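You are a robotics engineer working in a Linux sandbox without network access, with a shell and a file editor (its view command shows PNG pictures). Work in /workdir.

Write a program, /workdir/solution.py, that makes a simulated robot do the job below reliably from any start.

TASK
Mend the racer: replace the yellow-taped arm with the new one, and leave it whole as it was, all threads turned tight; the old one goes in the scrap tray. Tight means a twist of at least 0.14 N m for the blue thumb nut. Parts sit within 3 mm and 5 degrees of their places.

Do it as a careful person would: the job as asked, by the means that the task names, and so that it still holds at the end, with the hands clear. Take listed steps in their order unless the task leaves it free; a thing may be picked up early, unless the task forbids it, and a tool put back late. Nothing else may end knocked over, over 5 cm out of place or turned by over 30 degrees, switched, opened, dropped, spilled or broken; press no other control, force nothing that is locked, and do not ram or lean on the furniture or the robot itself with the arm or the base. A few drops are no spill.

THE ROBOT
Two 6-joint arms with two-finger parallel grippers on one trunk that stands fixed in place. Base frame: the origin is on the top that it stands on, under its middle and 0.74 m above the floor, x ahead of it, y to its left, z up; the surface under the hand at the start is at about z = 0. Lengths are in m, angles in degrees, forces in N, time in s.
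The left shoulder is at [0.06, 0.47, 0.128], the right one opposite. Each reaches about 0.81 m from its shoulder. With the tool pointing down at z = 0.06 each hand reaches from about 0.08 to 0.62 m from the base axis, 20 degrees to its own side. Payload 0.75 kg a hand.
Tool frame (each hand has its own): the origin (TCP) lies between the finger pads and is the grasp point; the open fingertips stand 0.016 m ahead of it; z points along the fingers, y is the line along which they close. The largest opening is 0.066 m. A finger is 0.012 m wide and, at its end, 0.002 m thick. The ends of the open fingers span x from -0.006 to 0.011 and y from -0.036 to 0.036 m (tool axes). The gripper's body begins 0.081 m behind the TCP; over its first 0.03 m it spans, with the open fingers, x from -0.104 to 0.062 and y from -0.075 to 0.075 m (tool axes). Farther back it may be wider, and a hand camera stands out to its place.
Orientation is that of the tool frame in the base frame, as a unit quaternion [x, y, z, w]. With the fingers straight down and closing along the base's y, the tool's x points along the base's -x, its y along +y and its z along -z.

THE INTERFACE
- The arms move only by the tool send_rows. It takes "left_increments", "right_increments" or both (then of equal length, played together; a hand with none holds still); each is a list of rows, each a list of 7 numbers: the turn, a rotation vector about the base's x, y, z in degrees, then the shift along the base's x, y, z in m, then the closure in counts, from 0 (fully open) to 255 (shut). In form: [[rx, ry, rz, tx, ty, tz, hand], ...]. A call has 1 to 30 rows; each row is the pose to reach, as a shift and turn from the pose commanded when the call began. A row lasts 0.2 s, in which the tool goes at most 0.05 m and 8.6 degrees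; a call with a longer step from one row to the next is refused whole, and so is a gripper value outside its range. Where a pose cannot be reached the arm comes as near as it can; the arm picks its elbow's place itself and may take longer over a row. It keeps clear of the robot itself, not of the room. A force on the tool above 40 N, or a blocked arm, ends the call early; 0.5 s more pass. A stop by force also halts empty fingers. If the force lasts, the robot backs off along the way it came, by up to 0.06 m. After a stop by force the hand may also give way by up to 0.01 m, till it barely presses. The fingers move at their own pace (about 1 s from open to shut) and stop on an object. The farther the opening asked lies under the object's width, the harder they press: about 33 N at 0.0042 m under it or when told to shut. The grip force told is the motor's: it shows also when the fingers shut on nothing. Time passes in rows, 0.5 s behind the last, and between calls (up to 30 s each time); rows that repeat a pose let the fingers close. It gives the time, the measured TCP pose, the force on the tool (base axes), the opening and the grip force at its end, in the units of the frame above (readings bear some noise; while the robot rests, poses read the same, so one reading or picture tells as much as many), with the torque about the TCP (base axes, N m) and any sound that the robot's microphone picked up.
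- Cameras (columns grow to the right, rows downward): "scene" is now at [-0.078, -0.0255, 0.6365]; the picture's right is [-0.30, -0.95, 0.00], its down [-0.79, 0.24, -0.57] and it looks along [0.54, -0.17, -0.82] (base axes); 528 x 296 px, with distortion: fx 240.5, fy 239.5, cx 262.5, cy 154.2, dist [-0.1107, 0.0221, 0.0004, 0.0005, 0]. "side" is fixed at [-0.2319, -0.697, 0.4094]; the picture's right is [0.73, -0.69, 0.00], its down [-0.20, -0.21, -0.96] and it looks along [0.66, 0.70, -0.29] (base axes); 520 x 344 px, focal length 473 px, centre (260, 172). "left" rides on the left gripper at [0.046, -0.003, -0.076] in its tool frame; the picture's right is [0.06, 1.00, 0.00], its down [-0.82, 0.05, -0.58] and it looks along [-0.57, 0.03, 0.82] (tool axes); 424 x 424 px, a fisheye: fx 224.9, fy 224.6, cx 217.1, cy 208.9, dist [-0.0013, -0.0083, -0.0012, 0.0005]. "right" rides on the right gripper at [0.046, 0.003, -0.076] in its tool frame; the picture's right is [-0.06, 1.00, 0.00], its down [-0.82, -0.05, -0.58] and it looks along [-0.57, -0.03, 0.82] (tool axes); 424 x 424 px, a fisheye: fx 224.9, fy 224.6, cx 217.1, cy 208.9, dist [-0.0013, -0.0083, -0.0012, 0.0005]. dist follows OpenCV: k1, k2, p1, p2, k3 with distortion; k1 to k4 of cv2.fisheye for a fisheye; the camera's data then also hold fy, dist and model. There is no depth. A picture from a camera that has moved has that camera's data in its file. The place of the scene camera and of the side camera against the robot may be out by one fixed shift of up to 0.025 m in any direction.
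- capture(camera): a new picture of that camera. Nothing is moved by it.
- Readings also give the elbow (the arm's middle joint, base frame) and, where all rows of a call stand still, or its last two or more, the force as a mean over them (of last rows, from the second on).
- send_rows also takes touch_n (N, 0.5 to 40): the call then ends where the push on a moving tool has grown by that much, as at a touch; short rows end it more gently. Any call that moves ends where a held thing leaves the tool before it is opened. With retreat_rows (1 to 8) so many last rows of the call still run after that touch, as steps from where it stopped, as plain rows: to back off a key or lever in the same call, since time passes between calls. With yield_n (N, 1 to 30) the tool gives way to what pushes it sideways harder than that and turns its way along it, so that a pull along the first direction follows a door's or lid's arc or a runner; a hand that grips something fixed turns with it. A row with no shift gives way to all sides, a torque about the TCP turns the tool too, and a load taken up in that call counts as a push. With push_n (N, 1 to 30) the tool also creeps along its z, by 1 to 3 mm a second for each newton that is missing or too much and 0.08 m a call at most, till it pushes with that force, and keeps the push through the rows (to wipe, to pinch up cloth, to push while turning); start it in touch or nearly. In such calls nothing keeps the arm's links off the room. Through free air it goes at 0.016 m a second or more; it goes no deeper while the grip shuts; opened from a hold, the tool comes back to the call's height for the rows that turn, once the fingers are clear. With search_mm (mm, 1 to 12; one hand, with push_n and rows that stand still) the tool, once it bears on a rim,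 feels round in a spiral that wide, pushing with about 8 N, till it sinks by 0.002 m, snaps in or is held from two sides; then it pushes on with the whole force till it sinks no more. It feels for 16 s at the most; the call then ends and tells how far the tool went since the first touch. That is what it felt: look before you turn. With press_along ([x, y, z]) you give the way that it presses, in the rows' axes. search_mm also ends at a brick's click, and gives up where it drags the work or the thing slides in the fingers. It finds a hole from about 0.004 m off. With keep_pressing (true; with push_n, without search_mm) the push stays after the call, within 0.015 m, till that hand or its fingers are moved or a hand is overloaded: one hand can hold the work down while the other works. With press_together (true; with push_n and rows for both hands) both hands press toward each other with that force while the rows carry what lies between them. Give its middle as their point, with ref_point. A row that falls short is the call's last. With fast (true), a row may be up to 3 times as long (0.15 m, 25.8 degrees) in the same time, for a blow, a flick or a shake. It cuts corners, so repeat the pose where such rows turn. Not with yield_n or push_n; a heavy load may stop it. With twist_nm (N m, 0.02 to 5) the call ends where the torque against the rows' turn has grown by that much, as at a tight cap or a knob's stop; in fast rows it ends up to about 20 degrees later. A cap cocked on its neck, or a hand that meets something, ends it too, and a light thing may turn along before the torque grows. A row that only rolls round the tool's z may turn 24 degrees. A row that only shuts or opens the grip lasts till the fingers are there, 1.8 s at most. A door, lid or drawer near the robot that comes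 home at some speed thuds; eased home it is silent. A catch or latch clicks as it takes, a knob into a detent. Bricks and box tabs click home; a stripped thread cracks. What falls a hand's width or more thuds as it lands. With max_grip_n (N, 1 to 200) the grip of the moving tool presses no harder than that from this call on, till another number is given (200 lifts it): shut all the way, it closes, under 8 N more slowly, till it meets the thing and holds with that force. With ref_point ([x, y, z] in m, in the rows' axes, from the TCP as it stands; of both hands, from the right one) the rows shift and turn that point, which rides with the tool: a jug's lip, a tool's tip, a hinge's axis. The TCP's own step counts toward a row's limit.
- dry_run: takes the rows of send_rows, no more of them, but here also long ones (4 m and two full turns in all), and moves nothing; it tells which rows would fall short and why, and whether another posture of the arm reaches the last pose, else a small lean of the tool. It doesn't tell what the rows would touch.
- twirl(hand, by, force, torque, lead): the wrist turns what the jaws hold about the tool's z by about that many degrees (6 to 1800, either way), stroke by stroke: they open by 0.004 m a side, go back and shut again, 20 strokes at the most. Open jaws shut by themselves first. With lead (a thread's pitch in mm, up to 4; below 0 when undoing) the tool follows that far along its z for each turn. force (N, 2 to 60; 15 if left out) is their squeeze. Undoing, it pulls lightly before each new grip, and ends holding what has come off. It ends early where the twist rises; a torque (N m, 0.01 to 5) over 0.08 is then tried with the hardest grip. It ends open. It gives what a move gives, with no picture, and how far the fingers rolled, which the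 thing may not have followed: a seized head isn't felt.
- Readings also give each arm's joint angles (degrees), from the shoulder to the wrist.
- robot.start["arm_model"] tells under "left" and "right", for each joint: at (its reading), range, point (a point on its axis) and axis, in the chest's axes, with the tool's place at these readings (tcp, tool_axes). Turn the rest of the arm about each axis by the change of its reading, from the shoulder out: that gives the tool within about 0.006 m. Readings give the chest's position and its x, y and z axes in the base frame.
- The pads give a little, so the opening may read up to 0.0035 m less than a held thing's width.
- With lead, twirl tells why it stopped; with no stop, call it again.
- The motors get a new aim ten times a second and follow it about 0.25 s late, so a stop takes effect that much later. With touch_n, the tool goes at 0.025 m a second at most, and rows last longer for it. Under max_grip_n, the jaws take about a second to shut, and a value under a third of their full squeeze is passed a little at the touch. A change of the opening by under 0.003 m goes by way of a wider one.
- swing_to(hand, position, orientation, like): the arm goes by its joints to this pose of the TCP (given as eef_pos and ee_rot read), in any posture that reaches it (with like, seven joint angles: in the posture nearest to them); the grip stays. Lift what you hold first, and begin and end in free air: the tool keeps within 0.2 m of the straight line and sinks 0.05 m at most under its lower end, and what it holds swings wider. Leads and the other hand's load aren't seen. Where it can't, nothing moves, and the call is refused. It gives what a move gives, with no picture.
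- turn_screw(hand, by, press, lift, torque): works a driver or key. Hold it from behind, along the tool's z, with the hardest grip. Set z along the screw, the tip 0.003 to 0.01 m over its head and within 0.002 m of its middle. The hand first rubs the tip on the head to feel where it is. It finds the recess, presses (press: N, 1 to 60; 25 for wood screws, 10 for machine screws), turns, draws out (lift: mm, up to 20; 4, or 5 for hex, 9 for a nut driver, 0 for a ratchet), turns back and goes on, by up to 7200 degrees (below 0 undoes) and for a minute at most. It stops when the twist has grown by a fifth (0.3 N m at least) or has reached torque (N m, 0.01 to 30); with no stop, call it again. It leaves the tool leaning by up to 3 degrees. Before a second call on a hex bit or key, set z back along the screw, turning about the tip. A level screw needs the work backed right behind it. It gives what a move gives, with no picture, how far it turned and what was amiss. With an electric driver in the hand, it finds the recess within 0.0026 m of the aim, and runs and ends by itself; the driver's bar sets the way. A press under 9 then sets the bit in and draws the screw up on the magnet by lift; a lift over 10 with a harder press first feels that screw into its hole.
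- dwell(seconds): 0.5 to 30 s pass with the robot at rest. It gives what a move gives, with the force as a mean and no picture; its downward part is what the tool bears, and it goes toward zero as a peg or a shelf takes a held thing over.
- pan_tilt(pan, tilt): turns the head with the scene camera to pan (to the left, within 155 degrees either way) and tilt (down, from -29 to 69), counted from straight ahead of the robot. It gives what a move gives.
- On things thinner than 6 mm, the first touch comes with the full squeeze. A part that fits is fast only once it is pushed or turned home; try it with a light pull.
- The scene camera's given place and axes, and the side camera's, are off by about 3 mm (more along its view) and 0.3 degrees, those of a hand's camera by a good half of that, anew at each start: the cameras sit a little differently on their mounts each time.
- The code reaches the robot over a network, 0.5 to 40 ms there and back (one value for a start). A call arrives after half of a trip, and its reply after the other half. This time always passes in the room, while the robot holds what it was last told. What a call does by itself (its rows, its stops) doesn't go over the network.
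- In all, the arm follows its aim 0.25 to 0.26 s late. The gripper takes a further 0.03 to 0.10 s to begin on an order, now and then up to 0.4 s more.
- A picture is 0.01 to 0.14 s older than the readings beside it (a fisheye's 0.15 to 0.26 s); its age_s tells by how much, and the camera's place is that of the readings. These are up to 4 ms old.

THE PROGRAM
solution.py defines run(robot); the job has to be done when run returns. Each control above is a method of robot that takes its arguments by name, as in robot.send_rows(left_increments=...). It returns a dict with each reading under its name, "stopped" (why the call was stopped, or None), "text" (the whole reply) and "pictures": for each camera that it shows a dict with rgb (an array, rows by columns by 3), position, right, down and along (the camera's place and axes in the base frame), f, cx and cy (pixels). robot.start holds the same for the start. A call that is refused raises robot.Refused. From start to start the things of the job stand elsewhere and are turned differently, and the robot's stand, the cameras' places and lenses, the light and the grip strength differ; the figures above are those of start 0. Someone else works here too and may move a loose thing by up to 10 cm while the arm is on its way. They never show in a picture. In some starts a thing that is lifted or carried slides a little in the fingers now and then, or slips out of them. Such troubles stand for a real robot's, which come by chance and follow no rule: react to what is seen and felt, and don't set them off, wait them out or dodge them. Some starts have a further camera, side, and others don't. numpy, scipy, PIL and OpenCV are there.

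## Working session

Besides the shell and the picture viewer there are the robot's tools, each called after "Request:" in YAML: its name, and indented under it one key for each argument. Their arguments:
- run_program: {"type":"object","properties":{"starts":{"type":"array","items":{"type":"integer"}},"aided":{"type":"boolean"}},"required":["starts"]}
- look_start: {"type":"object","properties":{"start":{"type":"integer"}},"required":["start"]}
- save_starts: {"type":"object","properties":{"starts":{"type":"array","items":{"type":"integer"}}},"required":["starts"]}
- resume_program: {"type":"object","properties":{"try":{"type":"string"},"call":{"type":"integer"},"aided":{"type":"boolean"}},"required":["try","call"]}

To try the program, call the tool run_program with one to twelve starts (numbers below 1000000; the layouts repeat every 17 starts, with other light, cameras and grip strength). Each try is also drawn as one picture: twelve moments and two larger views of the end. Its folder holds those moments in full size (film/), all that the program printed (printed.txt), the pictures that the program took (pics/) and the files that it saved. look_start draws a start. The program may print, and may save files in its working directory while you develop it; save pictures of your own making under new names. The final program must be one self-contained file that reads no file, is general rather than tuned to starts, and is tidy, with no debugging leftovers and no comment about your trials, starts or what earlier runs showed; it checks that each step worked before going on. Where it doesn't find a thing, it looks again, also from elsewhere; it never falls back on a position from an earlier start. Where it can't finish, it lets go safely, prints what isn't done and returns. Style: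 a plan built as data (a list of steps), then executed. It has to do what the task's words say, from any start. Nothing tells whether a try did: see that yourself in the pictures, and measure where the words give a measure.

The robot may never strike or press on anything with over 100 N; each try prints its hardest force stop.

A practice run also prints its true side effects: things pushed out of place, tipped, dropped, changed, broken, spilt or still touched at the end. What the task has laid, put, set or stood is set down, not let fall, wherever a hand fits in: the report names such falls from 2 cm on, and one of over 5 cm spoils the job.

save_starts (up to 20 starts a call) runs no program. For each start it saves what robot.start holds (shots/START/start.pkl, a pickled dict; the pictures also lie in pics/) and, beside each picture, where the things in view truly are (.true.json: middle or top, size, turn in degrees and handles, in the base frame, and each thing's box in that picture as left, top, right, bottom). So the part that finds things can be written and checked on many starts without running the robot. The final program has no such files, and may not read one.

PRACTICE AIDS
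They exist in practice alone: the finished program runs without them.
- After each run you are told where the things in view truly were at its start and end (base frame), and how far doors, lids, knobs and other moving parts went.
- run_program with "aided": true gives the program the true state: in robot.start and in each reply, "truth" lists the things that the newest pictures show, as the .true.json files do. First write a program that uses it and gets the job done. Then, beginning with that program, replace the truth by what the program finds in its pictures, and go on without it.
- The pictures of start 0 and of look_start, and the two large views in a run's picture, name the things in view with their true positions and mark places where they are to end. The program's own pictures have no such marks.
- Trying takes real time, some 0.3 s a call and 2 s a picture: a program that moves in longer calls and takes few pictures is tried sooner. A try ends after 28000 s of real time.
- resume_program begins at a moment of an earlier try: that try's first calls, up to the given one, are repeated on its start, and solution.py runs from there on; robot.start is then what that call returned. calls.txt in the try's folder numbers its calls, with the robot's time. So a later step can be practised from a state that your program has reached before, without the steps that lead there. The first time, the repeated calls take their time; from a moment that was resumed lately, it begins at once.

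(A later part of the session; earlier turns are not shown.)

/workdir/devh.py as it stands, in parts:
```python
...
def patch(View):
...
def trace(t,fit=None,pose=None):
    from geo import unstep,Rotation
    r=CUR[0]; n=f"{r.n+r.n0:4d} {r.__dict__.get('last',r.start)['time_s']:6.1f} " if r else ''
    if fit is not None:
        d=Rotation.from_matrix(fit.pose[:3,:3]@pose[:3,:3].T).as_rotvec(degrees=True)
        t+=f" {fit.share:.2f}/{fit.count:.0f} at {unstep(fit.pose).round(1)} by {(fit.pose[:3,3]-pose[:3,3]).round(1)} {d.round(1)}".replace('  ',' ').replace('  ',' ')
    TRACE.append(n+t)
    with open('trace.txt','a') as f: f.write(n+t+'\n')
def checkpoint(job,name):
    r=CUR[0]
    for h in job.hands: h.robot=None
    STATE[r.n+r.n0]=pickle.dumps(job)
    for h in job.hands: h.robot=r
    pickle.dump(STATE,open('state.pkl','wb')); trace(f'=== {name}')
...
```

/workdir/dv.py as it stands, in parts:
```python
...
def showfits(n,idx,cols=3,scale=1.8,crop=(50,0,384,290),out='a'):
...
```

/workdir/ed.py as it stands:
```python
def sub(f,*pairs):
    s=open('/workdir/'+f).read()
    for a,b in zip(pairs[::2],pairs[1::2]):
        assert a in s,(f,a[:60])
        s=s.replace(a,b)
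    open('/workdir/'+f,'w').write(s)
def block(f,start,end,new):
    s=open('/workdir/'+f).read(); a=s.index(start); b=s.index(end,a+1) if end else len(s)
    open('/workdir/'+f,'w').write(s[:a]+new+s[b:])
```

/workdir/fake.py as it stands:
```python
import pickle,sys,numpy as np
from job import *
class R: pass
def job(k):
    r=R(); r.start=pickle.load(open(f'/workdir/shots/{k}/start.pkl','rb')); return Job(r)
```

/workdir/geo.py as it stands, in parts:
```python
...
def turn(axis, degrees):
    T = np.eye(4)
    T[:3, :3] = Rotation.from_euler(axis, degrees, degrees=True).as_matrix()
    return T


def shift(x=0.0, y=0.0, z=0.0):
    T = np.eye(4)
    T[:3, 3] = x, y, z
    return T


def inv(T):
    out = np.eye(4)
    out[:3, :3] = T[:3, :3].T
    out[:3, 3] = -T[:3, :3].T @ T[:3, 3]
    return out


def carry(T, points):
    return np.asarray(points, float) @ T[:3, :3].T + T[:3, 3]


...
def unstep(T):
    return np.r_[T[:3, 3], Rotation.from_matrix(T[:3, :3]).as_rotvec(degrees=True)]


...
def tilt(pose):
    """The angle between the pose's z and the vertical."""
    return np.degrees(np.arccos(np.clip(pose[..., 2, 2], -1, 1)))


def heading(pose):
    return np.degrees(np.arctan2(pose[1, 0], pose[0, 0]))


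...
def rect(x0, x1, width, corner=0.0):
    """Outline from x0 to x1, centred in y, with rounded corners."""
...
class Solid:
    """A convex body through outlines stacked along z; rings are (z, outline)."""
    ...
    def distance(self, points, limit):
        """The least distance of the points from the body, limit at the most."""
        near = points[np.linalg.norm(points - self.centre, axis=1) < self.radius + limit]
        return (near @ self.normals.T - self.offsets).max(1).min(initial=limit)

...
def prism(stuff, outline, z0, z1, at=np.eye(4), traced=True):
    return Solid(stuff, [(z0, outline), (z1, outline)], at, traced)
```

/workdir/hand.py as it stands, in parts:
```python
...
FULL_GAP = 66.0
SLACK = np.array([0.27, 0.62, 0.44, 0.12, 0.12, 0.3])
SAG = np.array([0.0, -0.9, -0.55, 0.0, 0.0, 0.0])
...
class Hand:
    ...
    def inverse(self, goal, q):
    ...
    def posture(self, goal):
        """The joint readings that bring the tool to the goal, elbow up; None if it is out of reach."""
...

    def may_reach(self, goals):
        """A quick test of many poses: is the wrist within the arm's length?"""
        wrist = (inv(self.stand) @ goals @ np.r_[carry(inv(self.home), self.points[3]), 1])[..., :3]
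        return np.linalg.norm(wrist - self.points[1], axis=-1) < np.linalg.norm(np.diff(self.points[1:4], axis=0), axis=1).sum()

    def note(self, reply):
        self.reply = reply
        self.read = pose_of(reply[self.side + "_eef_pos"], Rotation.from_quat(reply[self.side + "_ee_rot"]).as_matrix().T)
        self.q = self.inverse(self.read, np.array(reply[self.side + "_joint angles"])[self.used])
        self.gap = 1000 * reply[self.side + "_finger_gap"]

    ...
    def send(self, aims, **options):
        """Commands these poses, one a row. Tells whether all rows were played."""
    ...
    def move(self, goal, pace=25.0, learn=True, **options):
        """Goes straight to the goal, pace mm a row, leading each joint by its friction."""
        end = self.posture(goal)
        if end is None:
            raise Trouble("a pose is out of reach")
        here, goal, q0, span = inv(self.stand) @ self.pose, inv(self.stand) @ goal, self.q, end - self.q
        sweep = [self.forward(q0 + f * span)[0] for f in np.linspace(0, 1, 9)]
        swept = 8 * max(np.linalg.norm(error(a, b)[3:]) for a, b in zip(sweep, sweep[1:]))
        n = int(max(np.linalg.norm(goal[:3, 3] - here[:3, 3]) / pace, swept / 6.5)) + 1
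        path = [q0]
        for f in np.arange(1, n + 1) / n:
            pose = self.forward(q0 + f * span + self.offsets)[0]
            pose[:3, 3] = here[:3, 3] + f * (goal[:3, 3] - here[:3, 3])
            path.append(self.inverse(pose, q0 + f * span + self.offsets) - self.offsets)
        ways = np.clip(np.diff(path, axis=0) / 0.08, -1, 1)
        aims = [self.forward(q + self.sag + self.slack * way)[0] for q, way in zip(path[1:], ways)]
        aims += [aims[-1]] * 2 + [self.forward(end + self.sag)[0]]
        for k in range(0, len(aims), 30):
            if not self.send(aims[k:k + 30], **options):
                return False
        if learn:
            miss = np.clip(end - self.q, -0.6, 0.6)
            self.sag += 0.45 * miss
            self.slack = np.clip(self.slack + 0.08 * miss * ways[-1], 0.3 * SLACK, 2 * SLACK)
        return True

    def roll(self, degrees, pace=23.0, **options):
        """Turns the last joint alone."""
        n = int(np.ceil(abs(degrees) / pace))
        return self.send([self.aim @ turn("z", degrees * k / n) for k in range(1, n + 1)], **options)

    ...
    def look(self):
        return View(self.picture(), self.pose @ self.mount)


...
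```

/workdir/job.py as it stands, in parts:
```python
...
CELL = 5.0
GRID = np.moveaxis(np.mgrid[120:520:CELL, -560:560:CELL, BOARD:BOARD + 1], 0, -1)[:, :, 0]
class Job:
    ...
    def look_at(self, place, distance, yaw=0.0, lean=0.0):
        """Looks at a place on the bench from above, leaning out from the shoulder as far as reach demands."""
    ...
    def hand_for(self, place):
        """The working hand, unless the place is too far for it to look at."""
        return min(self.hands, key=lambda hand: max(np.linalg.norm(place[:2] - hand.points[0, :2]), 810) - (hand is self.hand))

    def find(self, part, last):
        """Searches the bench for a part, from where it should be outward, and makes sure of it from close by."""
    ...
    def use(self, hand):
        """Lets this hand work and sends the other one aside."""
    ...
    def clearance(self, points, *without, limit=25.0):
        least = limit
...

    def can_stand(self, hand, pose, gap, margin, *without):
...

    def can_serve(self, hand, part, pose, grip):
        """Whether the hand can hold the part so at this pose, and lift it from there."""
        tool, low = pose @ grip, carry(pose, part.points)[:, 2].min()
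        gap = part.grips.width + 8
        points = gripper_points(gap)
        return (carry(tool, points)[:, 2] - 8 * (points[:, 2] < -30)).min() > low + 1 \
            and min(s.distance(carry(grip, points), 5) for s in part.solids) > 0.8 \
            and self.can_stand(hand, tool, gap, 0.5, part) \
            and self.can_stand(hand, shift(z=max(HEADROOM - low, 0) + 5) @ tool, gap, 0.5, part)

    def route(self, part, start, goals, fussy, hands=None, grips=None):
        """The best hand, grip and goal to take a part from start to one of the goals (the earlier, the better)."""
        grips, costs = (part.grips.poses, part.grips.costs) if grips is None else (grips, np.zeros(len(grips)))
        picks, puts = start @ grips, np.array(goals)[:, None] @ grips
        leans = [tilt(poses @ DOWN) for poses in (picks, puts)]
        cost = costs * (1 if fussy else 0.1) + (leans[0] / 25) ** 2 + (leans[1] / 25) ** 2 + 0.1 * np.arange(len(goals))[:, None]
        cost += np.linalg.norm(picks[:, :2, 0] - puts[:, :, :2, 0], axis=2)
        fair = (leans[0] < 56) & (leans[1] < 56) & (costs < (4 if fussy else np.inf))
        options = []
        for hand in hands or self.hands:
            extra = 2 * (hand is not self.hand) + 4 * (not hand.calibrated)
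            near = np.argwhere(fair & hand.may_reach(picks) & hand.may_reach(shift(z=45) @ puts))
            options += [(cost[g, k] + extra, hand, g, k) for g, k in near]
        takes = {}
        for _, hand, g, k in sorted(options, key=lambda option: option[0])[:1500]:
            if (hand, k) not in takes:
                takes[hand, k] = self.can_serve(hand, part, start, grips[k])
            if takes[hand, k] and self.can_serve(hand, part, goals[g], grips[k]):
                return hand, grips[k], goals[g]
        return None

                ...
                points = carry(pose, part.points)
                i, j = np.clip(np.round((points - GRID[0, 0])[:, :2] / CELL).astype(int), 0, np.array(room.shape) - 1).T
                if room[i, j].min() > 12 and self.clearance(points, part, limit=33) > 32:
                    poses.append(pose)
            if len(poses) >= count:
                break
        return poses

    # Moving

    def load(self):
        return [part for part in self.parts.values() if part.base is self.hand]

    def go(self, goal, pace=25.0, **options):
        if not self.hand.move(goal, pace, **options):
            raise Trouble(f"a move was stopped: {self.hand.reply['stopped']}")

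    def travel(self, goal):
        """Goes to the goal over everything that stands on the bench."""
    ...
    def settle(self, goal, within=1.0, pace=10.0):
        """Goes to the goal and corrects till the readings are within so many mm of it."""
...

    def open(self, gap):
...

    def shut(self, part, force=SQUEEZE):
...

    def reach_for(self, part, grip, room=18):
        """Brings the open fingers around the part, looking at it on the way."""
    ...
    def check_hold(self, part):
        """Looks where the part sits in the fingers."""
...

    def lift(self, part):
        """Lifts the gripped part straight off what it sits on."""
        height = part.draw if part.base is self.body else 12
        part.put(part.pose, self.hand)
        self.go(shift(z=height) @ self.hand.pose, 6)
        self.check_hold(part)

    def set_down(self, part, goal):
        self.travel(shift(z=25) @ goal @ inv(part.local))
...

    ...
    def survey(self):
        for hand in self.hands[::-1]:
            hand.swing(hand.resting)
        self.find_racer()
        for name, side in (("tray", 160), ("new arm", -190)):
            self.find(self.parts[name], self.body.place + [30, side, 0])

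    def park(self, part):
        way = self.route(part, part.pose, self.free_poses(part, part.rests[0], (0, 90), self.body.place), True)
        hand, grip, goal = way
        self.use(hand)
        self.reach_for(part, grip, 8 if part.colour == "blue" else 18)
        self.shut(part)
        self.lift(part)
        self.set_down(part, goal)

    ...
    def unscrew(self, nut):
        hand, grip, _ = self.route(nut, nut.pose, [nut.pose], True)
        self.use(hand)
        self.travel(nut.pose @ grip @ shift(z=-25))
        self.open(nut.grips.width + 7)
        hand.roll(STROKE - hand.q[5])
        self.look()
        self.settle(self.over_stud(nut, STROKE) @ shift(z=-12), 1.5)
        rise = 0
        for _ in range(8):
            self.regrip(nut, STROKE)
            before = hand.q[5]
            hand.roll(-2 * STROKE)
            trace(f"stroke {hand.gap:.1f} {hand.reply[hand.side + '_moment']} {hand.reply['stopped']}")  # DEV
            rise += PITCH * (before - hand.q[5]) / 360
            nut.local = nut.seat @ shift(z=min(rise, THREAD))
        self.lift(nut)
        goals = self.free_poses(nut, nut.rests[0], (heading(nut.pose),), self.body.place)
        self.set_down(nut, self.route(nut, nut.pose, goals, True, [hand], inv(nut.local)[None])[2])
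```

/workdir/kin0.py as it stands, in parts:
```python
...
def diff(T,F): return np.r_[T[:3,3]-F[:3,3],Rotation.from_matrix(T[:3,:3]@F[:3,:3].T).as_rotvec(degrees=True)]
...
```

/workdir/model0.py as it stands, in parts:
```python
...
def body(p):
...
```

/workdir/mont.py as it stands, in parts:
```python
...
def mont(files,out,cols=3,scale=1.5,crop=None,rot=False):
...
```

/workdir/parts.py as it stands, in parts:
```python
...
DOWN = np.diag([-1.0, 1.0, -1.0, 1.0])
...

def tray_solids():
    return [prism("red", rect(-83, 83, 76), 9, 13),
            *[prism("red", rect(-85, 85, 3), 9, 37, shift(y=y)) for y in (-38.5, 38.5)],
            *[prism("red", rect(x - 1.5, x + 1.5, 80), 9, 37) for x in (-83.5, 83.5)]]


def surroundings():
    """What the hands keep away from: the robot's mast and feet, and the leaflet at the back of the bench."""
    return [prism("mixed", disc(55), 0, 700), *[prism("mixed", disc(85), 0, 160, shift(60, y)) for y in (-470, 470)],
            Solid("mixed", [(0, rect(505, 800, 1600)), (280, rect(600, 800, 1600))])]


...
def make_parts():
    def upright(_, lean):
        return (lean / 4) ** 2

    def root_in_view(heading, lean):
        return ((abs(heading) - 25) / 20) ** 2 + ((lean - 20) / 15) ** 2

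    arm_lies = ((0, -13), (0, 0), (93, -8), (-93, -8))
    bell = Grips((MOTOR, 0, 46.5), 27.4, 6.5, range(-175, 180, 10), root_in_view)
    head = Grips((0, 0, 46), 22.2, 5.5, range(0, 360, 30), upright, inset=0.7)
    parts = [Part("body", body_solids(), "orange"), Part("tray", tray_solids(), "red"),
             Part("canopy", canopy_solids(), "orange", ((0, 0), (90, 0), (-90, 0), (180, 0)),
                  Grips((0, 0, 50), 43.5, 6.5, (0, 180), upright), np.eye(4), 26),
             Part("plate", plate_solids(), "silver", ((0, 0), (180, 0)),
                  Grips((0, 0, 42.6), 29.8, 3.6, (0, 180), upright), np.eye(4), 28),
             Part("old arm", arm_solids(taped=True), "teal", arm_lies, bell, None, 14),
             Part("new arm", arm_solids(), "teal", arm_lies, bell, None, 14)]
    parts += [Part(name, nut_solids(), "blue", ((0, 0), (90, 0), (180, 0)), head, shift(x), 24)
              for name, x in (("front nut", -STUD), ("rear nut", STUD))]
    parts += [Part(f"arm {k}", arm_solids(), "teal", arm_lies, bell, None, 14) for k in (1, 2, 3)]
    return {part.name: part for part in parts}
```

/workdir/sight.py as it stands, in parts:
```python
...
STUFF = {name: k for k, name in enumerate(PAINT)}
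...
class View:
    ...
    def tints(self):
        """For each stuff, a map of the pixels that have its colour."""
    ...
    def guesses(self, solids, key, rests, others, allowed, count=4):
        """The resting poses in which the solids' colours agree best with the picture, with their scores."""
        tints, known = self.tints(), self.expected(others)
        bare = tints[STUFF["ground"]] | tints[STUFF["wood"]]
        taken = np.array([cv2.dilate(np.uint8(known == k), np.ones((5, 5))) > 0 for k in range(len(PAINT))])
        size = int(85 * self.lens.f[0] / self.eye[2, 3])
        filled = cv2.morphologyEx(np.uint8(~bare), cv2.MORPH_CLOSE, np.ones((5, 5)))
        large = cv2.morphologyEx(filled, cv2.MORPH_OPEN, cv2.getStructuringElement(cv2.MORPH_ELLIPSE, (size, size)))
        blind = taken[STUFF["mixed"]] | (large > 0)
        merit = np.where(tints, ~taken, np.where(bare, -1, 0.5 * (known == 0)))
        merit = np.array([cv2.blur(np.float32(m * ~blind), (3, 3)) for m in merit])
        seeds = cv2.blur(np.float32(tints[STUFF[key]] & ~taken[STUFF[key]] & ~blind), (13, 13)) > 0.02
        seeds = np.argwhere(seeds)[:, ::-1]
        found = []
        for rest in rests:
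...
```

View /workdir/v/a.png

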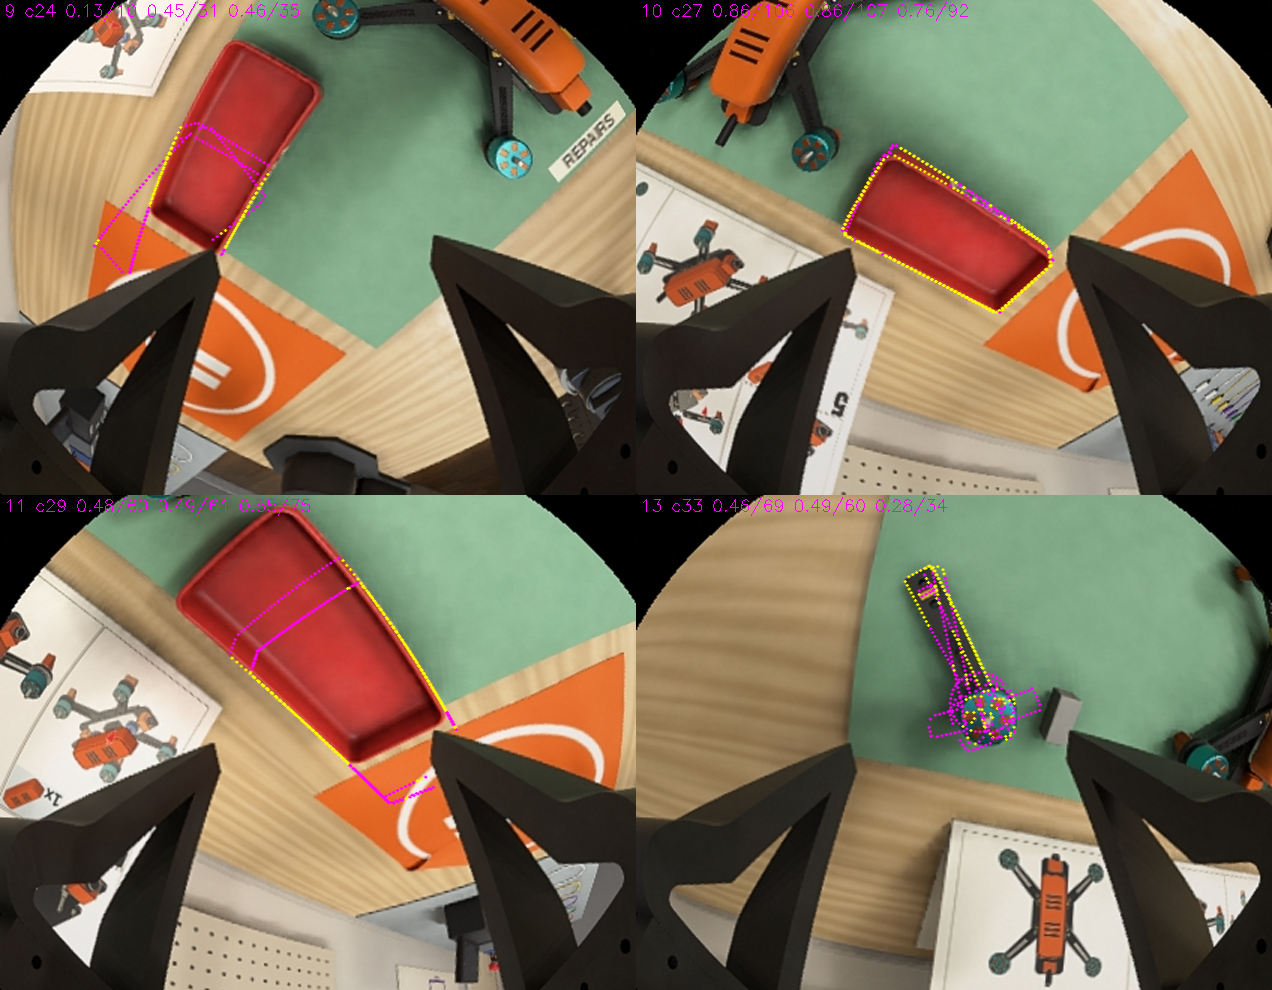

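```bash
cd /workdir && cat > t8.py <<'E'
import sys,pickle,numpy as np
from job import *
import fake
np.set_printoptions(precision=2,suppress=True,linewidth=180)
d=sys.argv[1]; a,b=int(sys.argv[2]),int(sys.argv[3])
L=pickle.load(open(f'runs/{d}/log.pkl','rb'))
j=fake.job(0); h=j.hands[0]
aim=None
for e in L:
    if e['kind']=='swing_to' and e['k']['hand']=='right':
        aim=shift(*np.array(e['k']['position'])*1000); aim[:3,:3]=Rotation.from_quat(e['k']['orientation']).as_matrix()
    if e['kind']=='send_rows' and 'right_increments' in e['k']:
        rows=e['k']['right_increments']; A=[]
        for r in rows:
            T=aim.copy(); T[:3,3]+=np.array(r[3:6])*1000; T[:3,:3]=Rotation.from_rotvec(r[:3],degrees=True).as_matrix()@T[:3,:3]; A.append(T)
        aim=A[-1]; q0=h.q.copy(); h.note(e['o'])
        if a<=e['n']<=b:
            print(e['n'],len(rows),f"{e['o']['time_s']:.1f}",'q',h.q.round(0),'dq',(h.q-q0).round(1),'push',(h.inverse(A[max(-2,-len(A))],h.q)-h.q).round(2),'last',(h.inverse(aim,h.q)-h.q).round(2)[:3])
E
python t8.py 013_start0 20 62
```

```text
21 9 36.8 q [55. 49. 30.  3. 81. -1.] dq [ -1.4   6.4   1.5  -0.4 -17.9 -38.9] push [-0.13 -0.16 -1.13  0.02 -0.07 -0.22] last [ 0.08 -0.86 -0.61]
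23 15 41.1 q [ 60.  39.  36.   3.  95. -69.] dq [  4.7  -9.6   5.5  -0.3  14.7 -67.8] push [ 0.28 -1.96 -0.59  0.01 -0.05 -0.28] last [ 0.08 -1.27 -0.64]
25 4 43.8 q [60. 39. 36.  3. 95. 18.] dq [ 0.  -0.4  0.8  0.2 -0.4 86.3] push [  0.04  -0.91  -1.44  -0.06   0.27 -20.85] last [ 0.04 -0.93 -1.41]
26 4 45.1 q [58. 44. 27.  4. 99. 19.] dq [-1.7  5.  -9.9  0.4  4.5  0.9] push [-0.13 -0.77 -0.92  0.19  0.06  0.4 ] last [ 0.07 -1.5  -0.44]
28 7 49.4 q [55. 49. 29.  4. 81. -1.] dq [ -2.9   5.7   2.1  -0.1 -17.9 -19.2] push [-0.11 -1.02  0.02 -0.01 -0.86 -0.21] last [ 0.1  -1.71  0.48]
30 19 54.5 q [24. -1. 94.  4. 86. 38.] dq [-31.9 -50.2  64.9   0.    4.3  38.1] push [-0.43 -1.51  0.25  0.08 -0.03  0.2 ] last [-0.23 -0.86 -0.16]
32 8 57.7 q [ 16.   3. 106.   4.  71.  -1.] dq [ -7.8   3.4  12.3   0.1 -14.9 -38.1] push [-0.16 -0.31  0.05 -0.06 -0.46 -0.24] last [ 0.06 -0.9  -0.38]
34 3 60.3 q [ 16.   2. 106.   4.  71.  50.] dq [ 0.1 -0.1  0.  -0.2 -0.2 50.7] push [ -0.05  -0.84  -0.41   0.14  -0.09 -16.54] last [-0.06 -0.85 -0.4 ]
35 13 63.5 q [50. 18. 90.  4. 72. 51.] dq [ 34.5  15.5 -16.2   0.2   1.3   0.7] push [ 0.21 -0.21 -1.08 -0.12 -0.21 -0.39] last [-0.   -0.83 -0.66]
36 1 64.4 q [50. 18. 90.  4. 72. 51.] dq [ 0.   0.  -0.1 -0.2 -0.1 -0.1] push [-0.01 -0.86 -0.58  0.05 -0.27 -0.07] last [-0.01 -0.86 -0.58]
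38 6 66.4 q [50. 19. 92.  4. 68. 51.] dq [ 0.   1.5  2.2  0.1 -3.9 -0. ] push [ 0.01 -0.08 -0.34 -0.04 -0.05  0.03] last [-0.   -0.72 -0.78]
40 6 68.4 q [50. 21. 93.  4. 65. 50.] dq [-0.   1.7  1.3  0.1 -2.7 -0.4] push [-0.07 -0.17 -0.06 -0.07 -0.21  0.02] last [-0.02 -0.83 -0.49]
41 1 69.9 q [50. 21. 93.  4. 65. 50.] dq [ 0.  -0.   0.   0.   0.1  0. ] push [-0.03 -0.83 -0.51 -0.12 -0.23  0.19] last [-0.03 -0.83 -0.51]
42 8 72.1 q [50. 20. 91.  4. 69. 51.] dq [ 0.  -1.6 -2.1 -0.2  4.1  0.2] push [-0.03 -1.79 -1.27  0.05  0.17 -0.08] last [-0.03 -1.13 -0.84]
44 5 73.8 q [50. 19. 89.  4. 72. 50.] dq [-0.1 -0.7 -1.6 -0.   2.9 -0.1] push [ 0.06 -1.99 -1.25 -0.02  0.06  0.16] last [ 0.06 -1.3  -0.8 ]
45 11 76.6 q [67. 52. 32.  4. 96. 66.] dq [ 16.3  33.  -57.6  -0.1  23.4  15.6] push [ 0.14 -0.15 -2.33  0.07  0.83  0.05] last [-0.07 -0.86 -1.87]
46 5 78.2 q [67. 52. 40.  4. 88. 66.] dq [-0.   0.2  8.3  0.1 -7.7 -0.4] push [-0.21 -1.51 -0.17  0.04 -0.4  -0.19] last [-0.09 -1.82 -0.68]
48 7 80.2 q [67. 52. 43.  4. 84. 66.] dq [-0.  -0.   2.7  0.2 -3.9 -0. ] push [-0.21 -0.77  0.49 -0.01 -0.66  0.14] last [-0.14 -1.2  -0.05]
49 1 81.2 q [67. 52. 43.  4. 84. 66.] dq [-0.   0.3 -0.3  0.  -0.1 -0. ] push [-0.12 -1.46  0.23 -0.1  -0.37  0.12] last [-0.12 -1.46  0.23]
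50 6 82.9 q [66. 52. 36.  4. 90. 66.] dq [-0.1 -0.3 -6.4  0.1  6.1  0. ] push [-0.01 -2.19  0.01 -0.11 -0.35  0.01] last [ 0.   -1.53  0.55]
52 5 84.6 q [66. 53. 29.  4. 96. 65.] dq [-0.   1.4 -6.7  0.1  5.4 -0.1] push [-0.03 -1.36  0.47 -0.18 -0.97  0.15] last [-0.03 -2.09  0.95]
53 11 87.4 q [55. 13. 98.  3. 67. 56.] dq [-11.3 -40.4  68.6  -0.7 -28.5  -9.9] push [ 0.08 -1.45 -0.25 -0.02  0.15 -0.15] last [ 0.29 -0.77 -0.69]
54 4 88.7 q [55. 14. 99.  4. 66. 56.] dq [ 0.3  0.9  1.3  0.3 -1.5  0.1] push [ 0.29  0.07 -0.65 -0.02  0.05  0.14] last [ 0.1  -0.56 -1.06]
55 1 90.4 q [55. 14. 99.  4. 66. 56.] dq [-0.  -0.  -0.  -0.2  0.1 -0. ] push [ 0.11 -0.56 -1.04  0.06  0.06  0.03] last [ 0.11 -0.56 -1.04]
56 5 92.0 q [ 56.  14.  99.   4.  66. 159.] dq [  0.1   0.   -0.1   0.1  -0.  103.7] push [  0.07  -0.6   -0.91  -0.03   0.01 -20.19] last [ 0.07 -0.6  -0.91]
58 5 93.6 q [ 56.  15. 100.   3.  64. 160.] dq [ 0.   1.4  0.9 -0.3 -2.1  0.6] push [ 0.14 -0.25 -0.32  0.12 -0.01  0.32] last [ 0.1  -0.94 -0.68]
59 4 94.9 q [ 56.  16. 100.   3.  63. 160.] dq [-0.   0.3  0.   0.1 -0.1  0.2] push [ 0.1  -0.5  -0.41  0.2   0.17  0.12] last [ 0.12 -1.2  -0.69]
60 1 95.7 q [ 56.  16. 100.   3.  63. 160.] dq [ 0.  0. -0. -0.  0.  0.] push [ 0.11 -1.2  -0.66  0.13  0.11 -0.23] last [ 0.11 -1.2  -0.66]
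62 5 97.4 q [ 56.  16. 101.   4.  62. 160.] dq [-0.   0.6  0.9  0.1 -1.6 -0.4] push [ 0.12 -0.22 -0.12  0.09 -0.26 -0.03] last [ 0.13 -0.9  -0.49]
```

```bash
cd /workdir && cat > t9.py <<'E'
import sys,pickle,numpy as np,cv2
from job import *
from mont import mont
ims=[]
for d,c in zip(sys.argv[1::2],sys.argv[2::2]):
    S=pickle.load(open(f'runs/{d}/state.pkl','rb')); c=int(c); c=c if c in S else sorted(S)[c]
    j=pickle.loads(S[c]); im=np.zeros((*j.bare.shape,3),np.uint8); im[j.bare]=(90,160,90)
    im=cv2.resize(im,None,fx=3,fy=3,interpolation=cv2.INTER_NEAREST)
    for p in j.parts.values():
        if p.local is not None:
            for q in carry(p.pose,p.points): cv2.circle(im,(int((q[1]+562.5)*.6),int((q[0]-117.5)*.6)),0,(0,200,255),-1)
    ims.append(im[::-1,::-1].copy())
mont(ims,'v/a.png',2,1)
E
python t9.py 013_start0 0 013_start0 1 013_start14 0 013_start14 1
```

```text
(no output)
```

View /workdir/v/a.png

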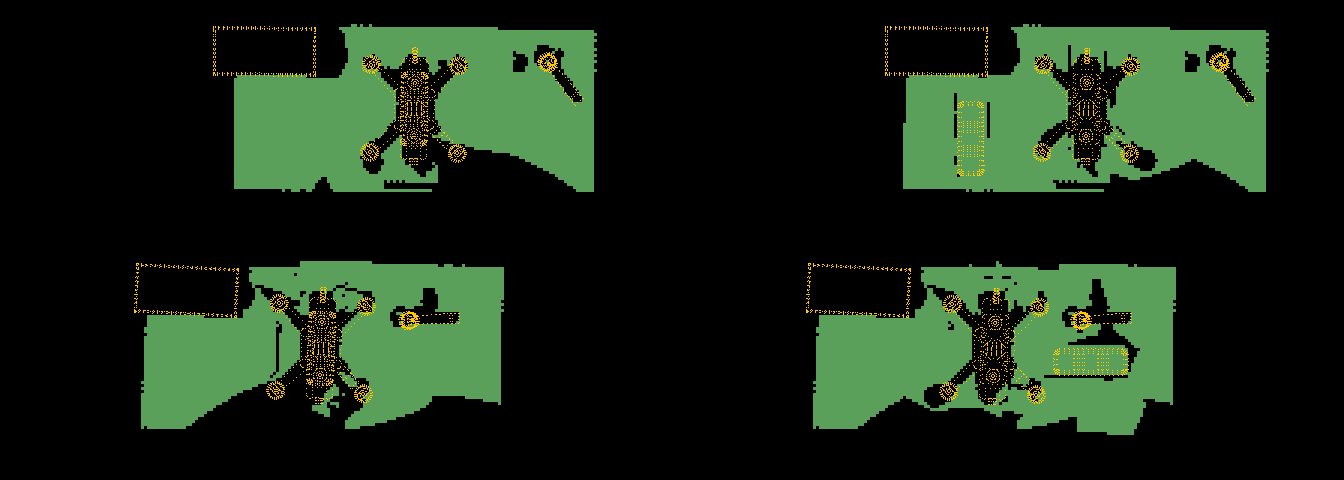

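```bash
cd /workdir && cat > e1.py <<'E'
from ed import *
sub('sight.py','''        filled = cv2.morphologyEx(np.uint8(~bare), cv2.MORPH_CLOSE, np.ones((5, 5)))''','''        filled = cv2.morphologyEx(np.uint8(~bare & ~tints[STUFF["red"]]), cv2.MORPH_CLOSE, np.ones((5, 5)))''')
block('parts.py','def tray_solids','def surroundings','''def tray_solids():
    def wall(out, length, yaw):
        return Solid("red", [(9, rect(out - 6, out - 3, length - 8)), (37, rect(out - 3, out, length - 6))], turn("z", yaw))

    return [prism("red", rect(-80, 80, 70), 9, 13), wall(85, 80, 0), wall(40, 170, 90), wall(85, 80, 180), wall(40, 170, 270)]


''')
sub('hand.py','''        path = [q0]
        for f in np.arange(1, n + 1) / n:''','''        path, far = [q0], abs(span[:5]).max() > 9
        for f in (np.r_[1:n, n - 0.4, n - 0.12, n] if far else np.arange(1, n + 1)) / n:''',
'''        if learn:
            miss = np.clip(end - self.q, -0.6, 0.6)
            self.sag += 0.45 * miss
            self.slack = np.clip(self.slack + 0.08 * miss * ways[-1], 0.3 * SLACK, 2 * SLACK)
''','''        if far:
            self.sag = (self.sag + SAG) / 2
        elif learn:
            miss = np.clip(end - self.q, -0.6, 0.6)
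            self.sag += 0.45 * miss
            self.slack = np.clip(self.slack + 0.08 * miss * ways[-1] * (end[2] > 55), 0.3 * SLACK, 2 * SLACK)
''',
'''    def roll(self, degrees, pace=23.0, **options):
        """Turns the last joint alone."""
        n = int(np.ceil(abs(degrees) / pace))
        return self.send([self.aim @ turn("z", degrees * k / n) for k in range(1, n + 1)], **options)''',
'''    def roll(self, degrees, pace=23.0, **options):
        """Turns the last joint alone, and lets it come to rest."""
        n = int(abs(degrees) / pace) + 1
        return self.send([self.aim @ turn("z", degrees * min(k / n, 1)) for k in range(1, n + 3)], **options)''',
'''    def may_reach(self, goals):
        """A quick test of many poses: is the wrist within the arm's length?"""
        wrist = (inv(self.stand) @ goals @ np.r_[carry(inv(self.home), self.points[3]), 1])[..., :3]
        return np.linalg.norm(wrist - self.points[1], axis=-1) < np.linalg.norm(np.diff(self.points[1:4], axis=0), axis=1).sum()''',
'''    def stretch(self, goals):
        """For many poses at once: the share of its full length that the arm needs."""
        wrist = (inv(self.stand) @ goals @ np.r_[carry(inv(self.home), self.points[3]), 1])[..., :3]
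        return np.linalg.norm(wrist - self.points[1], axis=-1) / np.linalg.norm(np.diff(self.points[1:4], axis=0), axis=1).sum()''')
E
python e1.py; python - <<'E'
import sys; sys.path.insert(0,'/workdir')
import fake; from job import *
j=fake.job(0); h=j.hands[0]
for r in range(150,760,50):
    T=shift(60+r*.6,-470+r*.8,50)@turn('z',53)@DOWN
    print(r,h.stretch(T).round(3),h.posture(T))
print(h.limits)
E
```

```text
150 0.289 [ 53.1  -30.06 154.05  -0.    56.05   0.06]
200 0.357 [ 53.1  -18.51 145.77  -0.    52.79   0.07]
250 0.436 [ 53.11  -8.81 136.6   -0.    52.26   0.07]
300 0.523 [ 53.11  -0.14 126.63  -0.    53.56   0.07]
350 0.613 [ 53.11   8.01 115.82  -0.    56.22   0.08]
400 0.705 [ 53.12  16.06 103.95  -0.    60.03   0.08]
450 0.799 [53.12 24.4  90.62 -0.   65.03  0.08]
500 0.894 [53.12 33.58 74.94 -0.   71.53  0.08]
550 0.99 [53.12 44.91 54.43 -0.   80.71  0.08]
600 1.086 None
650 1.183 None
700 1.28 None
750 1.377 None
[[-175.  175.]
 [-104.   70.]
 [   2.  178.]
 [-175.  175.]
 [-105.  126.]
 [-175.  175.]]
```

```bash
cd /workdir && python - <<'E'
import sys; sys.path.insert(0,'/workdir')
import fake; from job import *
j=fake.job(0); h=j.hands[0]
print(h.points, h.axes, h.home, carry(inv(h.home),h.points),sep='\n')
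print(np.linalg.norm(np.diff(h.points,axis=0),axis=1))
for r in range(540,610,10):
    T=shift(60+r*.6,-470+r*.8,50)@turn('z',53)@DOWN
    print(r,h.stretch(T).round(3),h.posture(T))
E
```

```text
[[  60.  -469.9   80. ]
 [  60.  -469.9  128. ]
 [ 100.3 -423.4  427.6]
 [ 226.4 -277.8  481.5]
 [ 289.5 -205.   508.4]
 [ 288.  -206.2  403.7]]
[[ 0.    0.    1.  ]
 [-0.76  0.65  0.  ]
 [-0.76  0.65  0.  ]
 [ 0.63  0.73  0.27]
 [-0.76  0.65  0.  ]
 [-0.01 -0.01 -1.  ]]
[[  -1.     -0.01   -0.01  286.7 ]
 [  -0.01    1.     -0.01 -207.2 ]
 [   0.01   -0.01   -1.    308.7 ]
 [   0.      0.      0.      1.  ]]
[[ 225.32 -258.57  234.7 ]
 [ 225.97 -259.11  186.7 ]
 [ 189.44 -216.24 -113.92]
 [  63.11  -72.12 -171.16]
 [  -0.1    -0.06 -199.73]
 [  -0.02   -0.07  -95.01]]
[ 48.   305.85 200.01 100.03 104.72]
540 0.971 [53.12 42.33 59.2  -0.   78.52  0.08]
550 0.99 [53.12 44.91 54.43 -0.   80.71  0.08]
560 1.009 [53.12 47.76 49.1  -0.   83.19  0.08]
570 1.028 [53.12 51.03 42.91 -0.   86.1   0.08]
580 1.047 [53.12 55.04 35.22 -0.   89.79  0.08]
590 1.067 [53.12 61.07 23.44 -0.   95.54  0.08]
600 1.086 None
```

```bash
cd /workdir && cat > e1.py <<'E'
from ed import *
block('hand.py','    def stretch','    def note','''    def stretch(self, goals):
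        """For many poses at once: the share of its full length that the arm needs."""
        shoulder, elbow, wrist = self.points[[1, 2, 4]]
        wrists = (inv(self.stand) @ goals @ np.r_[carry(inv(self.home), wrist), 1])[..., :3]
        return np.linalg.norm(wrists - shoulder, axis=-1) / np.linalg.norm([elbow - shoulder, wrist - elbow], axis=1).sum()

''')
block('job.py','    def route','    # Moving','''    def route(self, part, start, goals, fussy):
        """The best hand, grip and goal to take a part from start to one of the goals (the earlier, the better).

        With no start, the part is in the fingers and stays so. A fussy route ends with the grip that suits the part best.
        """
        held = start is None
        grips, costs = (inv(part.local)[None], np.zeros(1)) if held else (part.grips.poses, part.grips.costs)
        picks, puts = (part.pose if held else start) @ grips, np.reshape(goals, (-1, 1, 4, 4)) @ grips
        leans = [tilt(poses @ DOWN) for poses in (picks, puts)]
        cost = costs * (1 if fussy else 0.1) + (leans[0] / 25) ** 2 + (leans[1] / 25) ** 2 + 0.03 * np.arange(len(goals))[:, None]
        cost += np.linalg.norm(picks[:, :2, 0] - puts[:, :, :2, 0], axis=2)
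        fair = (leans[0] < 56) & (leans[1] < 56) & (costs < (4 if fussy else np.inf))
        options = []
        for hand in [self.hand] if held else self.hands:
            stretches = [hand.stretch(shift(z=20) @ poses) for poses in (picks, puts)]
            total = cost + sum((np.maximum(s - 0.86, 0) / 0.04) ** 2 for s in stretches)
            total += 2 * (hand is not self.hand) + 2 * (not hand.calibrated)
            options += [(total[g, k], hand, g, k) for g, k in np.argwhere(fair & (held | (stretches[0] < 1)) & (stretches[1] < 1))]
        takes = {}
        for _, hand, g, k in sorted(options, key=lambda option: option[0])[:1500]:
            if (hand, k) not in takes:
                takes[hand, k] = held or self.can_serve(hand, part, start, grips[k])
            if takes[hand, k] and self.can_serve(hand, part, goals[g], grips[k], held):
                return hand, grips[k], goals[g]
        return None

    def free_poses(self, part, rest, yaws, near, count=120):
        """Poses in which the part lies on bare board with room around it, the nearest first."""
        room = cv2.distanceTransform(np.uint8(np.pad(self.bare, 1)), cv2.DIST_L2, 3)[1:-1, 1:-1] * CELL
        cells = GRID[::4, ::4][room[::4, ::4] > 15]
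        poses = []
        for margin in (32, 20):
            for cell in cells[np.argsort(np.linalg.norm(cells - near, axis=1))]:
                for yaw in yaws if len(poses) < count else ():
                    pose = turn("z", yaw) @ rest
                    pose = shift(*(cell - carry(pose, part.centre))[:2]) @ pose
                    points = carry(pose, part.points)
                    i, j = np.clip(np.round((points - GRID[0, 0])[:, :2] / CELL).astype(int), 0, np.array(room.shape) - 1).T
                    if room[i, j].min() > margin / 2.5 and self.clearance(points, part, limit=margin) >= margin:
                        poses.append(pose)
        return poses

    def parking(self, part):
        """Where the part can be laid aside, the side of the working hand first."""
        yaws = heading(part.pose) + np.array([0, 90, -90])
        return self.free_poses(part, part.rests[0], yaws, self.body.place + [-40, np.sign(self.hand.points[0, 1]) * 60, 0])

''')
sub('job.py','''    def can_serve(self, hand, part, pose, grip):''','''    def can_serve(self, hand, part, pose, grip, held=False):''',
'''        return (carry(tool, points)[:, 2] - 8 * (points[:, 2] < -30)).min() > low + 1 \\
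            and min(s.distance(carry(grip, points), 5) for s in part.solids) > 0.8 \\''','''        return (carry(tool, points)[:, 2] - 8 * (points[:, 2] < -30)).min() > low + 1 \\
            and (held or min(s.distance(carry(grip, points), 5) for s in part.solids) > 0.8) \\''',
'''            self.find(self.parts[name], self.body.place + [30, side, 0])
''','''            self.look_at(self.body.place + [-90, side, 0], 200)
            self.find(self.parts[name], self.body.place + [30, side, 0])
''',
'''self.free_poses(part, part.rests[0], (0, 90), self.body.place), True)''','''self.parking(part), True)''',
'''        goals = self.free_poses(nut, nut.rests[0], (heading(nut.pose),), self.body.place)
        self.set_down(nut, self.route(nut, nut.pose, goals, True, [hand], inv(nut.local)[None])[2])''',
'''        self.set_down(nut, self.route(nut, None, self.parking(nut), True)[2])

    def scrap(self, part):
        tray = self.parts["tray"].pose
        floor = shift(*tray[:2, 3], 4) @ turn("z", heading(tray))
        goals = [floor @ shift(x) @ turn("z", yaw) @ shift(-carry(rest, part.centre)[0]) @ rest
                 for rest in part.rests[:2] for x in (0, -16, 16) for yaw in (0, 180, -12, 168, 12, 192)]
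        hand, grip, goal = self.route(part, part.pose, goals, False)
        trace(f"scrap {hand.side} {unstep(part.pose @ grip @ DOWN)} {unstep(goal @ grip @ DOWN)}")  # DEV
        self.use(hand)
        self.reach_for(part, grip)
        self.shut(part)
        self.lift(part)
        self.set_down(part, goal)''',
'''        self.check_hold(part)
        self.go(shift(z=-0.5) @ goal @ inv(part.local), 6, learn=False)''','''        self.check_hold(part)
        self.settle(shift(z=9) @ goal @ inv(part.local), 2)
        self.go(shift(z=-2) @ goal @ inv(part.local), 5, learn=False)''')
E
python e1.py; cat > solution.py <<'E'
import sys; sys.path.insert(0,'/workdir')
from job import *
import devh
devh.patch(View)
def around(j,T,z,views):
    for yaw,lean,d in views:
        goal=shift(*T[:2,3],z)@turn('z',heading(j.body.pose)+yaw)@turn('y',lean)@DOWN@shift(0,0,-d)
        if j.can_stand(j.hand,goal,FULL_GAP,3): j.travel(goal); j.look(); trace(f'view {yaw} {lean} {d}')
@devh.guard
def run(robot):
    j=Job(robot); P=j.parts
    j.survey(); devh.checkpoint(j,'surveyed')
    j.park(P['canopy']); devh.checkpoint(j,'canopy')
    j.unscrew(P['front nut']); devh.checkpoint(j,'nut')
    j.unscrew(P['rear nut']); devh.checkpoint(j,'nut')
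    j.park(P['plate']); devh.checkpoint(j,'plate')
    j.scrap(P['old arm']); devh.checkpoint(j,'scrapped')
    j.use(j.hand_for(j.body.place)); j.open(66)
    around(j,j.body.pose@P['old arm'].seat@shift(30),30,[(0,0,52),(45,0,52),(90,0,52),(135,0,52),(-45,0,52),(45,25,45),(90,-15,52),(135,25,50)])
    around(j,P['plate'].pose,12,[(0,0,40),(90,0,40),(45,25,35),(135,25,35)])
    devh.checkpoint(j,'looked')
E
python - <<'E'
import sys,time; sys.path.insert(0,'/workdir')
import pickle; from job import *
for d in ('013_start0','013_start14'):
    S=pickle.load(open(f'/workdir/runs/{d}/state.pkl','rb')); j=pickle.loads(S[sorted(S)[0]])
    p=j.parts['canopy']; t=time.time(); g=j.parking(p); print(len(g),time.time()-t); w=j.route(p,p.pose,g,True); print(w[0].side,unstep(w[2]),time.time()-t)
E
```

```text
102 0.6268980503082275
right [ 340.   -260.    -28.      0.      0.     -0.84] 0.6596355438232422
68 0.40636730194091797
left [280.   260.   -28.     0.     0.    -2.15] 0.4274775981903076
```

```bash
cd /workdir && python - <<'E'
from ed import *
sub('job.py','''        """Where the part can be laid aside, the side of the working hand first."""
        yaws = heading(part.pose) + np.array([0, 90, -90])
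        return self.free_poses(part, part.rests[0], yaws, self.body.place + [-40, np.sign(self.hand.points[0, 1]) * 60, 0])''',
'''        """Where the part can be laid aside, close to the racer."""
        return self.free_poses(part, part.rests[0], heading(part.pose) + np.array([0, 90, -90]), self.body.place)''')
E
```

```text
(no output)
```

Request:
run_program:
  starts: [0,14]
  aided: true

```text
start 0: the program ran to its end; ended at 193 s after 107 calls; force stops 0; side effects: rq nut0 is still touched; picture: runs/014_start0/film.png
truly, at the start (base frame, m): arm middle [0.377, -0.172, 0.038], turned -45.0 degrees; arm middle [0.377, -0.077, 0.038], turned 45.0 degrees; arm middle [0.283, -0.078, 0.038], turned 135.0 degrees; arm middle [0.386, -0.367, 0.03], turned 39.0 degrees; silver clamp plate middle [0.33, -0.125, 0.041], turned -90.0 degrees; orange canopy middle [0.33, -0.125, 0.051], turned -90.0 degrees; yellow-taped arm middle [0.283, -0.172, 0.038], turned -135.0 degrees; scrap top [0.42, 0.08, 0.013], turned -90.0 degrees; scrap tray middle [0.42, 0.08, 0.023], turned -90.0 degrees; racer body middle [0.334, -0.125, 0.034], turned -90.0 degrees; green repair board middle [0.33, -0.125, 0.014], turned -90.0 degrees; racer leaflet middle [0.608, -0.134, 0.133], turned -91.0 degrees; landing pad middle [0.366, 0.37, 0.001], its own corners [[0.208, 0.537, 0.001], [0.205, 0.21, 0.001], [0.535, 0.212, 0.001], [0.425, 0.393, 0.001]], 88% lying open; grey wire reel middle [0.699, 0.265, 0.377], turned 90.0 degrees
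truly, at the end (base frame, m): arm middle [0.377, -0.172, 0.038], turned -45.0 degrees; arm middle [0.377, -0.078, 0.038], turned 45.0 degrees; arm middle [0.282, -0.078, 0.038], turned 135.0 degrees; arm middle [0.386, -0.367, 0.03], turned 39.0 degrees; silver clamp plate middle [0.33, -0.125, 0.041], turned -90.0 degrees; blue thumb nut middle [0.332, -0.033, 0.041], turned -55.0 degrees; blue thumb nut middle [0.374, -0.125, 0.043], turned -90.0 degrees; orange canopy middle [0.317, -0.272, 0.023], turned -90.0 degrees; yellow-taped arm middle [0.282, -0.173, 0.038], turned -135.0 degrees; scrap top [0.42, 0.08, 0.013], turned -90.0 degrees; racer body middle [0.334, -0.125, 0.034], turned -90.0 degrees; green repair board middle [0.33, -0.125, 0.014], turned -90.0 degrees; scrap tray middle [0.42, 0.08, 0.023], turned -90.0 degrees; landing pad middle [0.366, 0.37, 0.001], its own corners [[0.208, 0.537, 0.001], [0.205, 0.21, 0.001], [0.535, 0.212, 0.001], [0.425, 0.393, 0.001]], 88% lying open; racer leaflet middle [0.608, -0.134, 0.133], turned -91.0 degrees
EXC Trouble('the front nut is not in the fingers as it was taken')

start 14: the program ran to its end; ended at 94 s after 44 calls; force stops 0; side effects: none; picture: runs/014_start14/film.png
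truly, at the start (base frame, m): arm middle [0.377, -0.022, 0.038], turned -45.0 degrees; arm middle [0.377, 0.073, 0.038], turned 45.0 degrees; arm middle [0.283, 0.072, 0.038], turned 135.0 degrees; arm middle [0.379, -0.155, 0.03], turned 95.0 degrees; silver clamp plate middle [0.33, 0.025, 0.041], turned -90.0 degrees; orange canopy middle [0.33, 0.025, 0.051], turned -90.0 degrees; yellow-taped arm middle [0.283, -0.022, 0.038], turned -135.0 degrees; scrap top [0.42, 0.23, 0.013], turned -90.0 degrees; scrap tray middle [0.42, 0.23, 0.023], turned -90.0 degrees; racer body middle [0.334, 0.025, 0.034], turned -90.0 degrees; green repair board middle [0.33, 0.025, 0.014], turned -90.0 degrees; racer leaflet middle [0.608, 0.08, 0.133], turned -89.0 degrees; landing pad middle [0.366, 0.52, 0.001], its own corners [[0.208, 0.687, 0.001], [0.205, 0.36, 0.001], [0.535, 0.362, 0.001], [0.425, 0.543, 0.001]], 88% lying open; grey wire reel middle [0.699, 0.415, 0.377], turned 90.0 degrees
truly, at the end (base frame, m): arm middle [0.377, -0.022, 0.038], turned -45.0 degrees; arm middle [0.377, 0.073, 0.038], turned 45.0 degrees; arm middle [0.283, 0.072, 0.038], turned 135.0 degrees; arm middle [0.379, -0.155, 0.03], turned 95.0 degrees; silver clamp plate middle [0.33, 0.025, 0.041], turned -90.0 degrees; orange canopy middle [0.33, 0.025, 0.051], turned -90.0 degrees; yellow-taped arm middle [0.283, -0.022, 0.038], turned -135.0 degrees; scrap top [0.42, 0.23, 0.013], turned -90.0 degrees; racer body middle [0.334, 0.025, 0.034], turned -90.0 degrees; green repair board middle [0.33, 0.025, 0.014], turned -90.0 degrees; scrap tray middle [0.42, 0.23, 0.023], turned -90.0 degrees; racer leaflet middle [0.608, 0.08, 0.133], turned -89.0 degrees
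EXC Refused('row 1 steps farther than a row can; nothing moved')
```

```bash
cd /workdir; tail -32 runs/014_start0/trace.txt | cut -c1-150 | grep -v '^ *\^\|~~'; echo; grep -v spot runs/014_start14/trace.txt | cut -c1-170 | grep -v '^ *\^\|~~'| tail -32; python -c "
from dv import *
showfits('014_start0',[-4,-3,-2,-1],2,2.2,(90,60,340,290))"
```

```text
  82  147.6 regrip [ 0.32 -0.74  0.95]
  84  152.5 stroke 20.8 [0.04, -0.05, -0.03] None
  87  157.2 body 0.97/120 at [ 335.2 -132.4 0.  0.1 0. -0.6] by [ 0.2 0.1 -0.1] [-0. 0. 0.]
  87  157.2 regrip [ 0.36 -0.64  1.18]
  89  162.2 stroke 20.8 [-0.09, 0.07, -0.04] None
  92  166.8 body 0.96/123 at [ 335.8 -132.8 0.2 0.1 -0. -0.9] by [ 0.6 -0.4 0.2] [ 0. -0. -0.3]
  92  166.8 regrip [ 0.75 -0.33  1.74]
  96  174.7 stroke 20.9 [0.0, -0.03, -0.04] None
  99  179.6 body 0.97/125 at [ 335.7 -132.6 0.1 0.1 0. -0.6] by [-0.1 0.3 -0.1] [0. 0. 0.3]
  99  179.6 regrip [-0.21 -0.44 -1.27]
 101  184.6 stroke 21.3 [0.02, 0.01, -0.06] None
 103  186.7 body 0.73/53 at [ 336. -132.6 0.2 0.  0. -0.9] by [ 0.3 -0. 0.1] [-0.1 0. -0.3]
 103  186.7 front nut 0.60/17 at [ 291.8 -132.2 30.1 -0. -0.1 -0.8] by [ 0.1 0. -0. ] [-0. -0. -0.1]
 107  192.6 body 0.70/48 at [ 336.7 -132.5 -0.1 0. -0. -0.8] by [ 0.7 0.1 -0.3] [ 0. -0. 0.1]
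 107  192.6 front nut 0.30/9 at [337.2 -42.1 -1.8 0.2 -0.4 -0.7] by [-1.8 -1.2 1.1] [ 0.2 -0.4 -0. ]
 107  192.6 Traceback (most recent call last):
  File "/workdir/devh.py", line 57, in run
    try: f(robot)
         ~^^^^^^^
  File "solution.py", line 14, in run
    j.unscrew(P['front nut']); devh.checkpoint(j,'nut')
  File "/workdir/job.py", line 385, in unscrew
    self.set_down(nut, self.route(nut, None, self.parking(nut), True)[2])
  File "/workdir/job.py", line 322, in set_down
    self.check_hold(part)
  File "/workdir/job.py", line 310, in check_hold
    raise Trouble(f"the {part.name} is not in the fingers as it was taken")
hand.Trouble: the front nut is not in the fingers as it was taken


  42   92.7   x [  0.     0.34  -0.33  -1.43  -0.36  -0.75   0.11  -0.02   0.01  -0.3   -0.12   0.   335.8   28.03   0.1    0.36] cost 3.3
  43   94.3 ! send_rows ['left hand out of reach, approached as far as the arm can: row 3 (row 3: joint 6 at its end (1 is at the shoulder); short by 0.001 m and 12.0 deg
  43   94.3 Traceback (most recent call last):
  File "/workdir/devh.py", line 57, in run
    try: f(robot)
         ~^^^^^^^
  File "solution.py", line 13, in run
    j.park(P['canopy']); devh.checkpoint(j,'canopy')
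  File "/workdir/job.py", line 345, in park
    self.use(hand)
  File "/workdir/job.py", line 179, in use
    self.calibrate(racer)
  File "/workdir/job.py", line 140, in calibrate
    view = self.look_at(racer.place, distance, yaw, lean)
  File "/workdir/job.py", line 82, in look_at
    self.travel(goal)
  File "/workdir/job.py", line 275, in travel
    self.go(goal)
  File "/workdir/job.py", line 258, in go
    if not self.hand.move(goal, pace, **options):
  File "/workdir/hand.py", line 141, in move
    if not self.send(aims[k:k + 30], **options):
  File "/workdir/hand.py", line 113, in send
    self.note(self.robot.send_rows(**{self.side + "_increments": rows}, **options))
  File "/workdir/devh.py", line 11, in g
    o=f(**k); s.n+=1
Refused: row 1 steps farther than a row can; nothing moved
```

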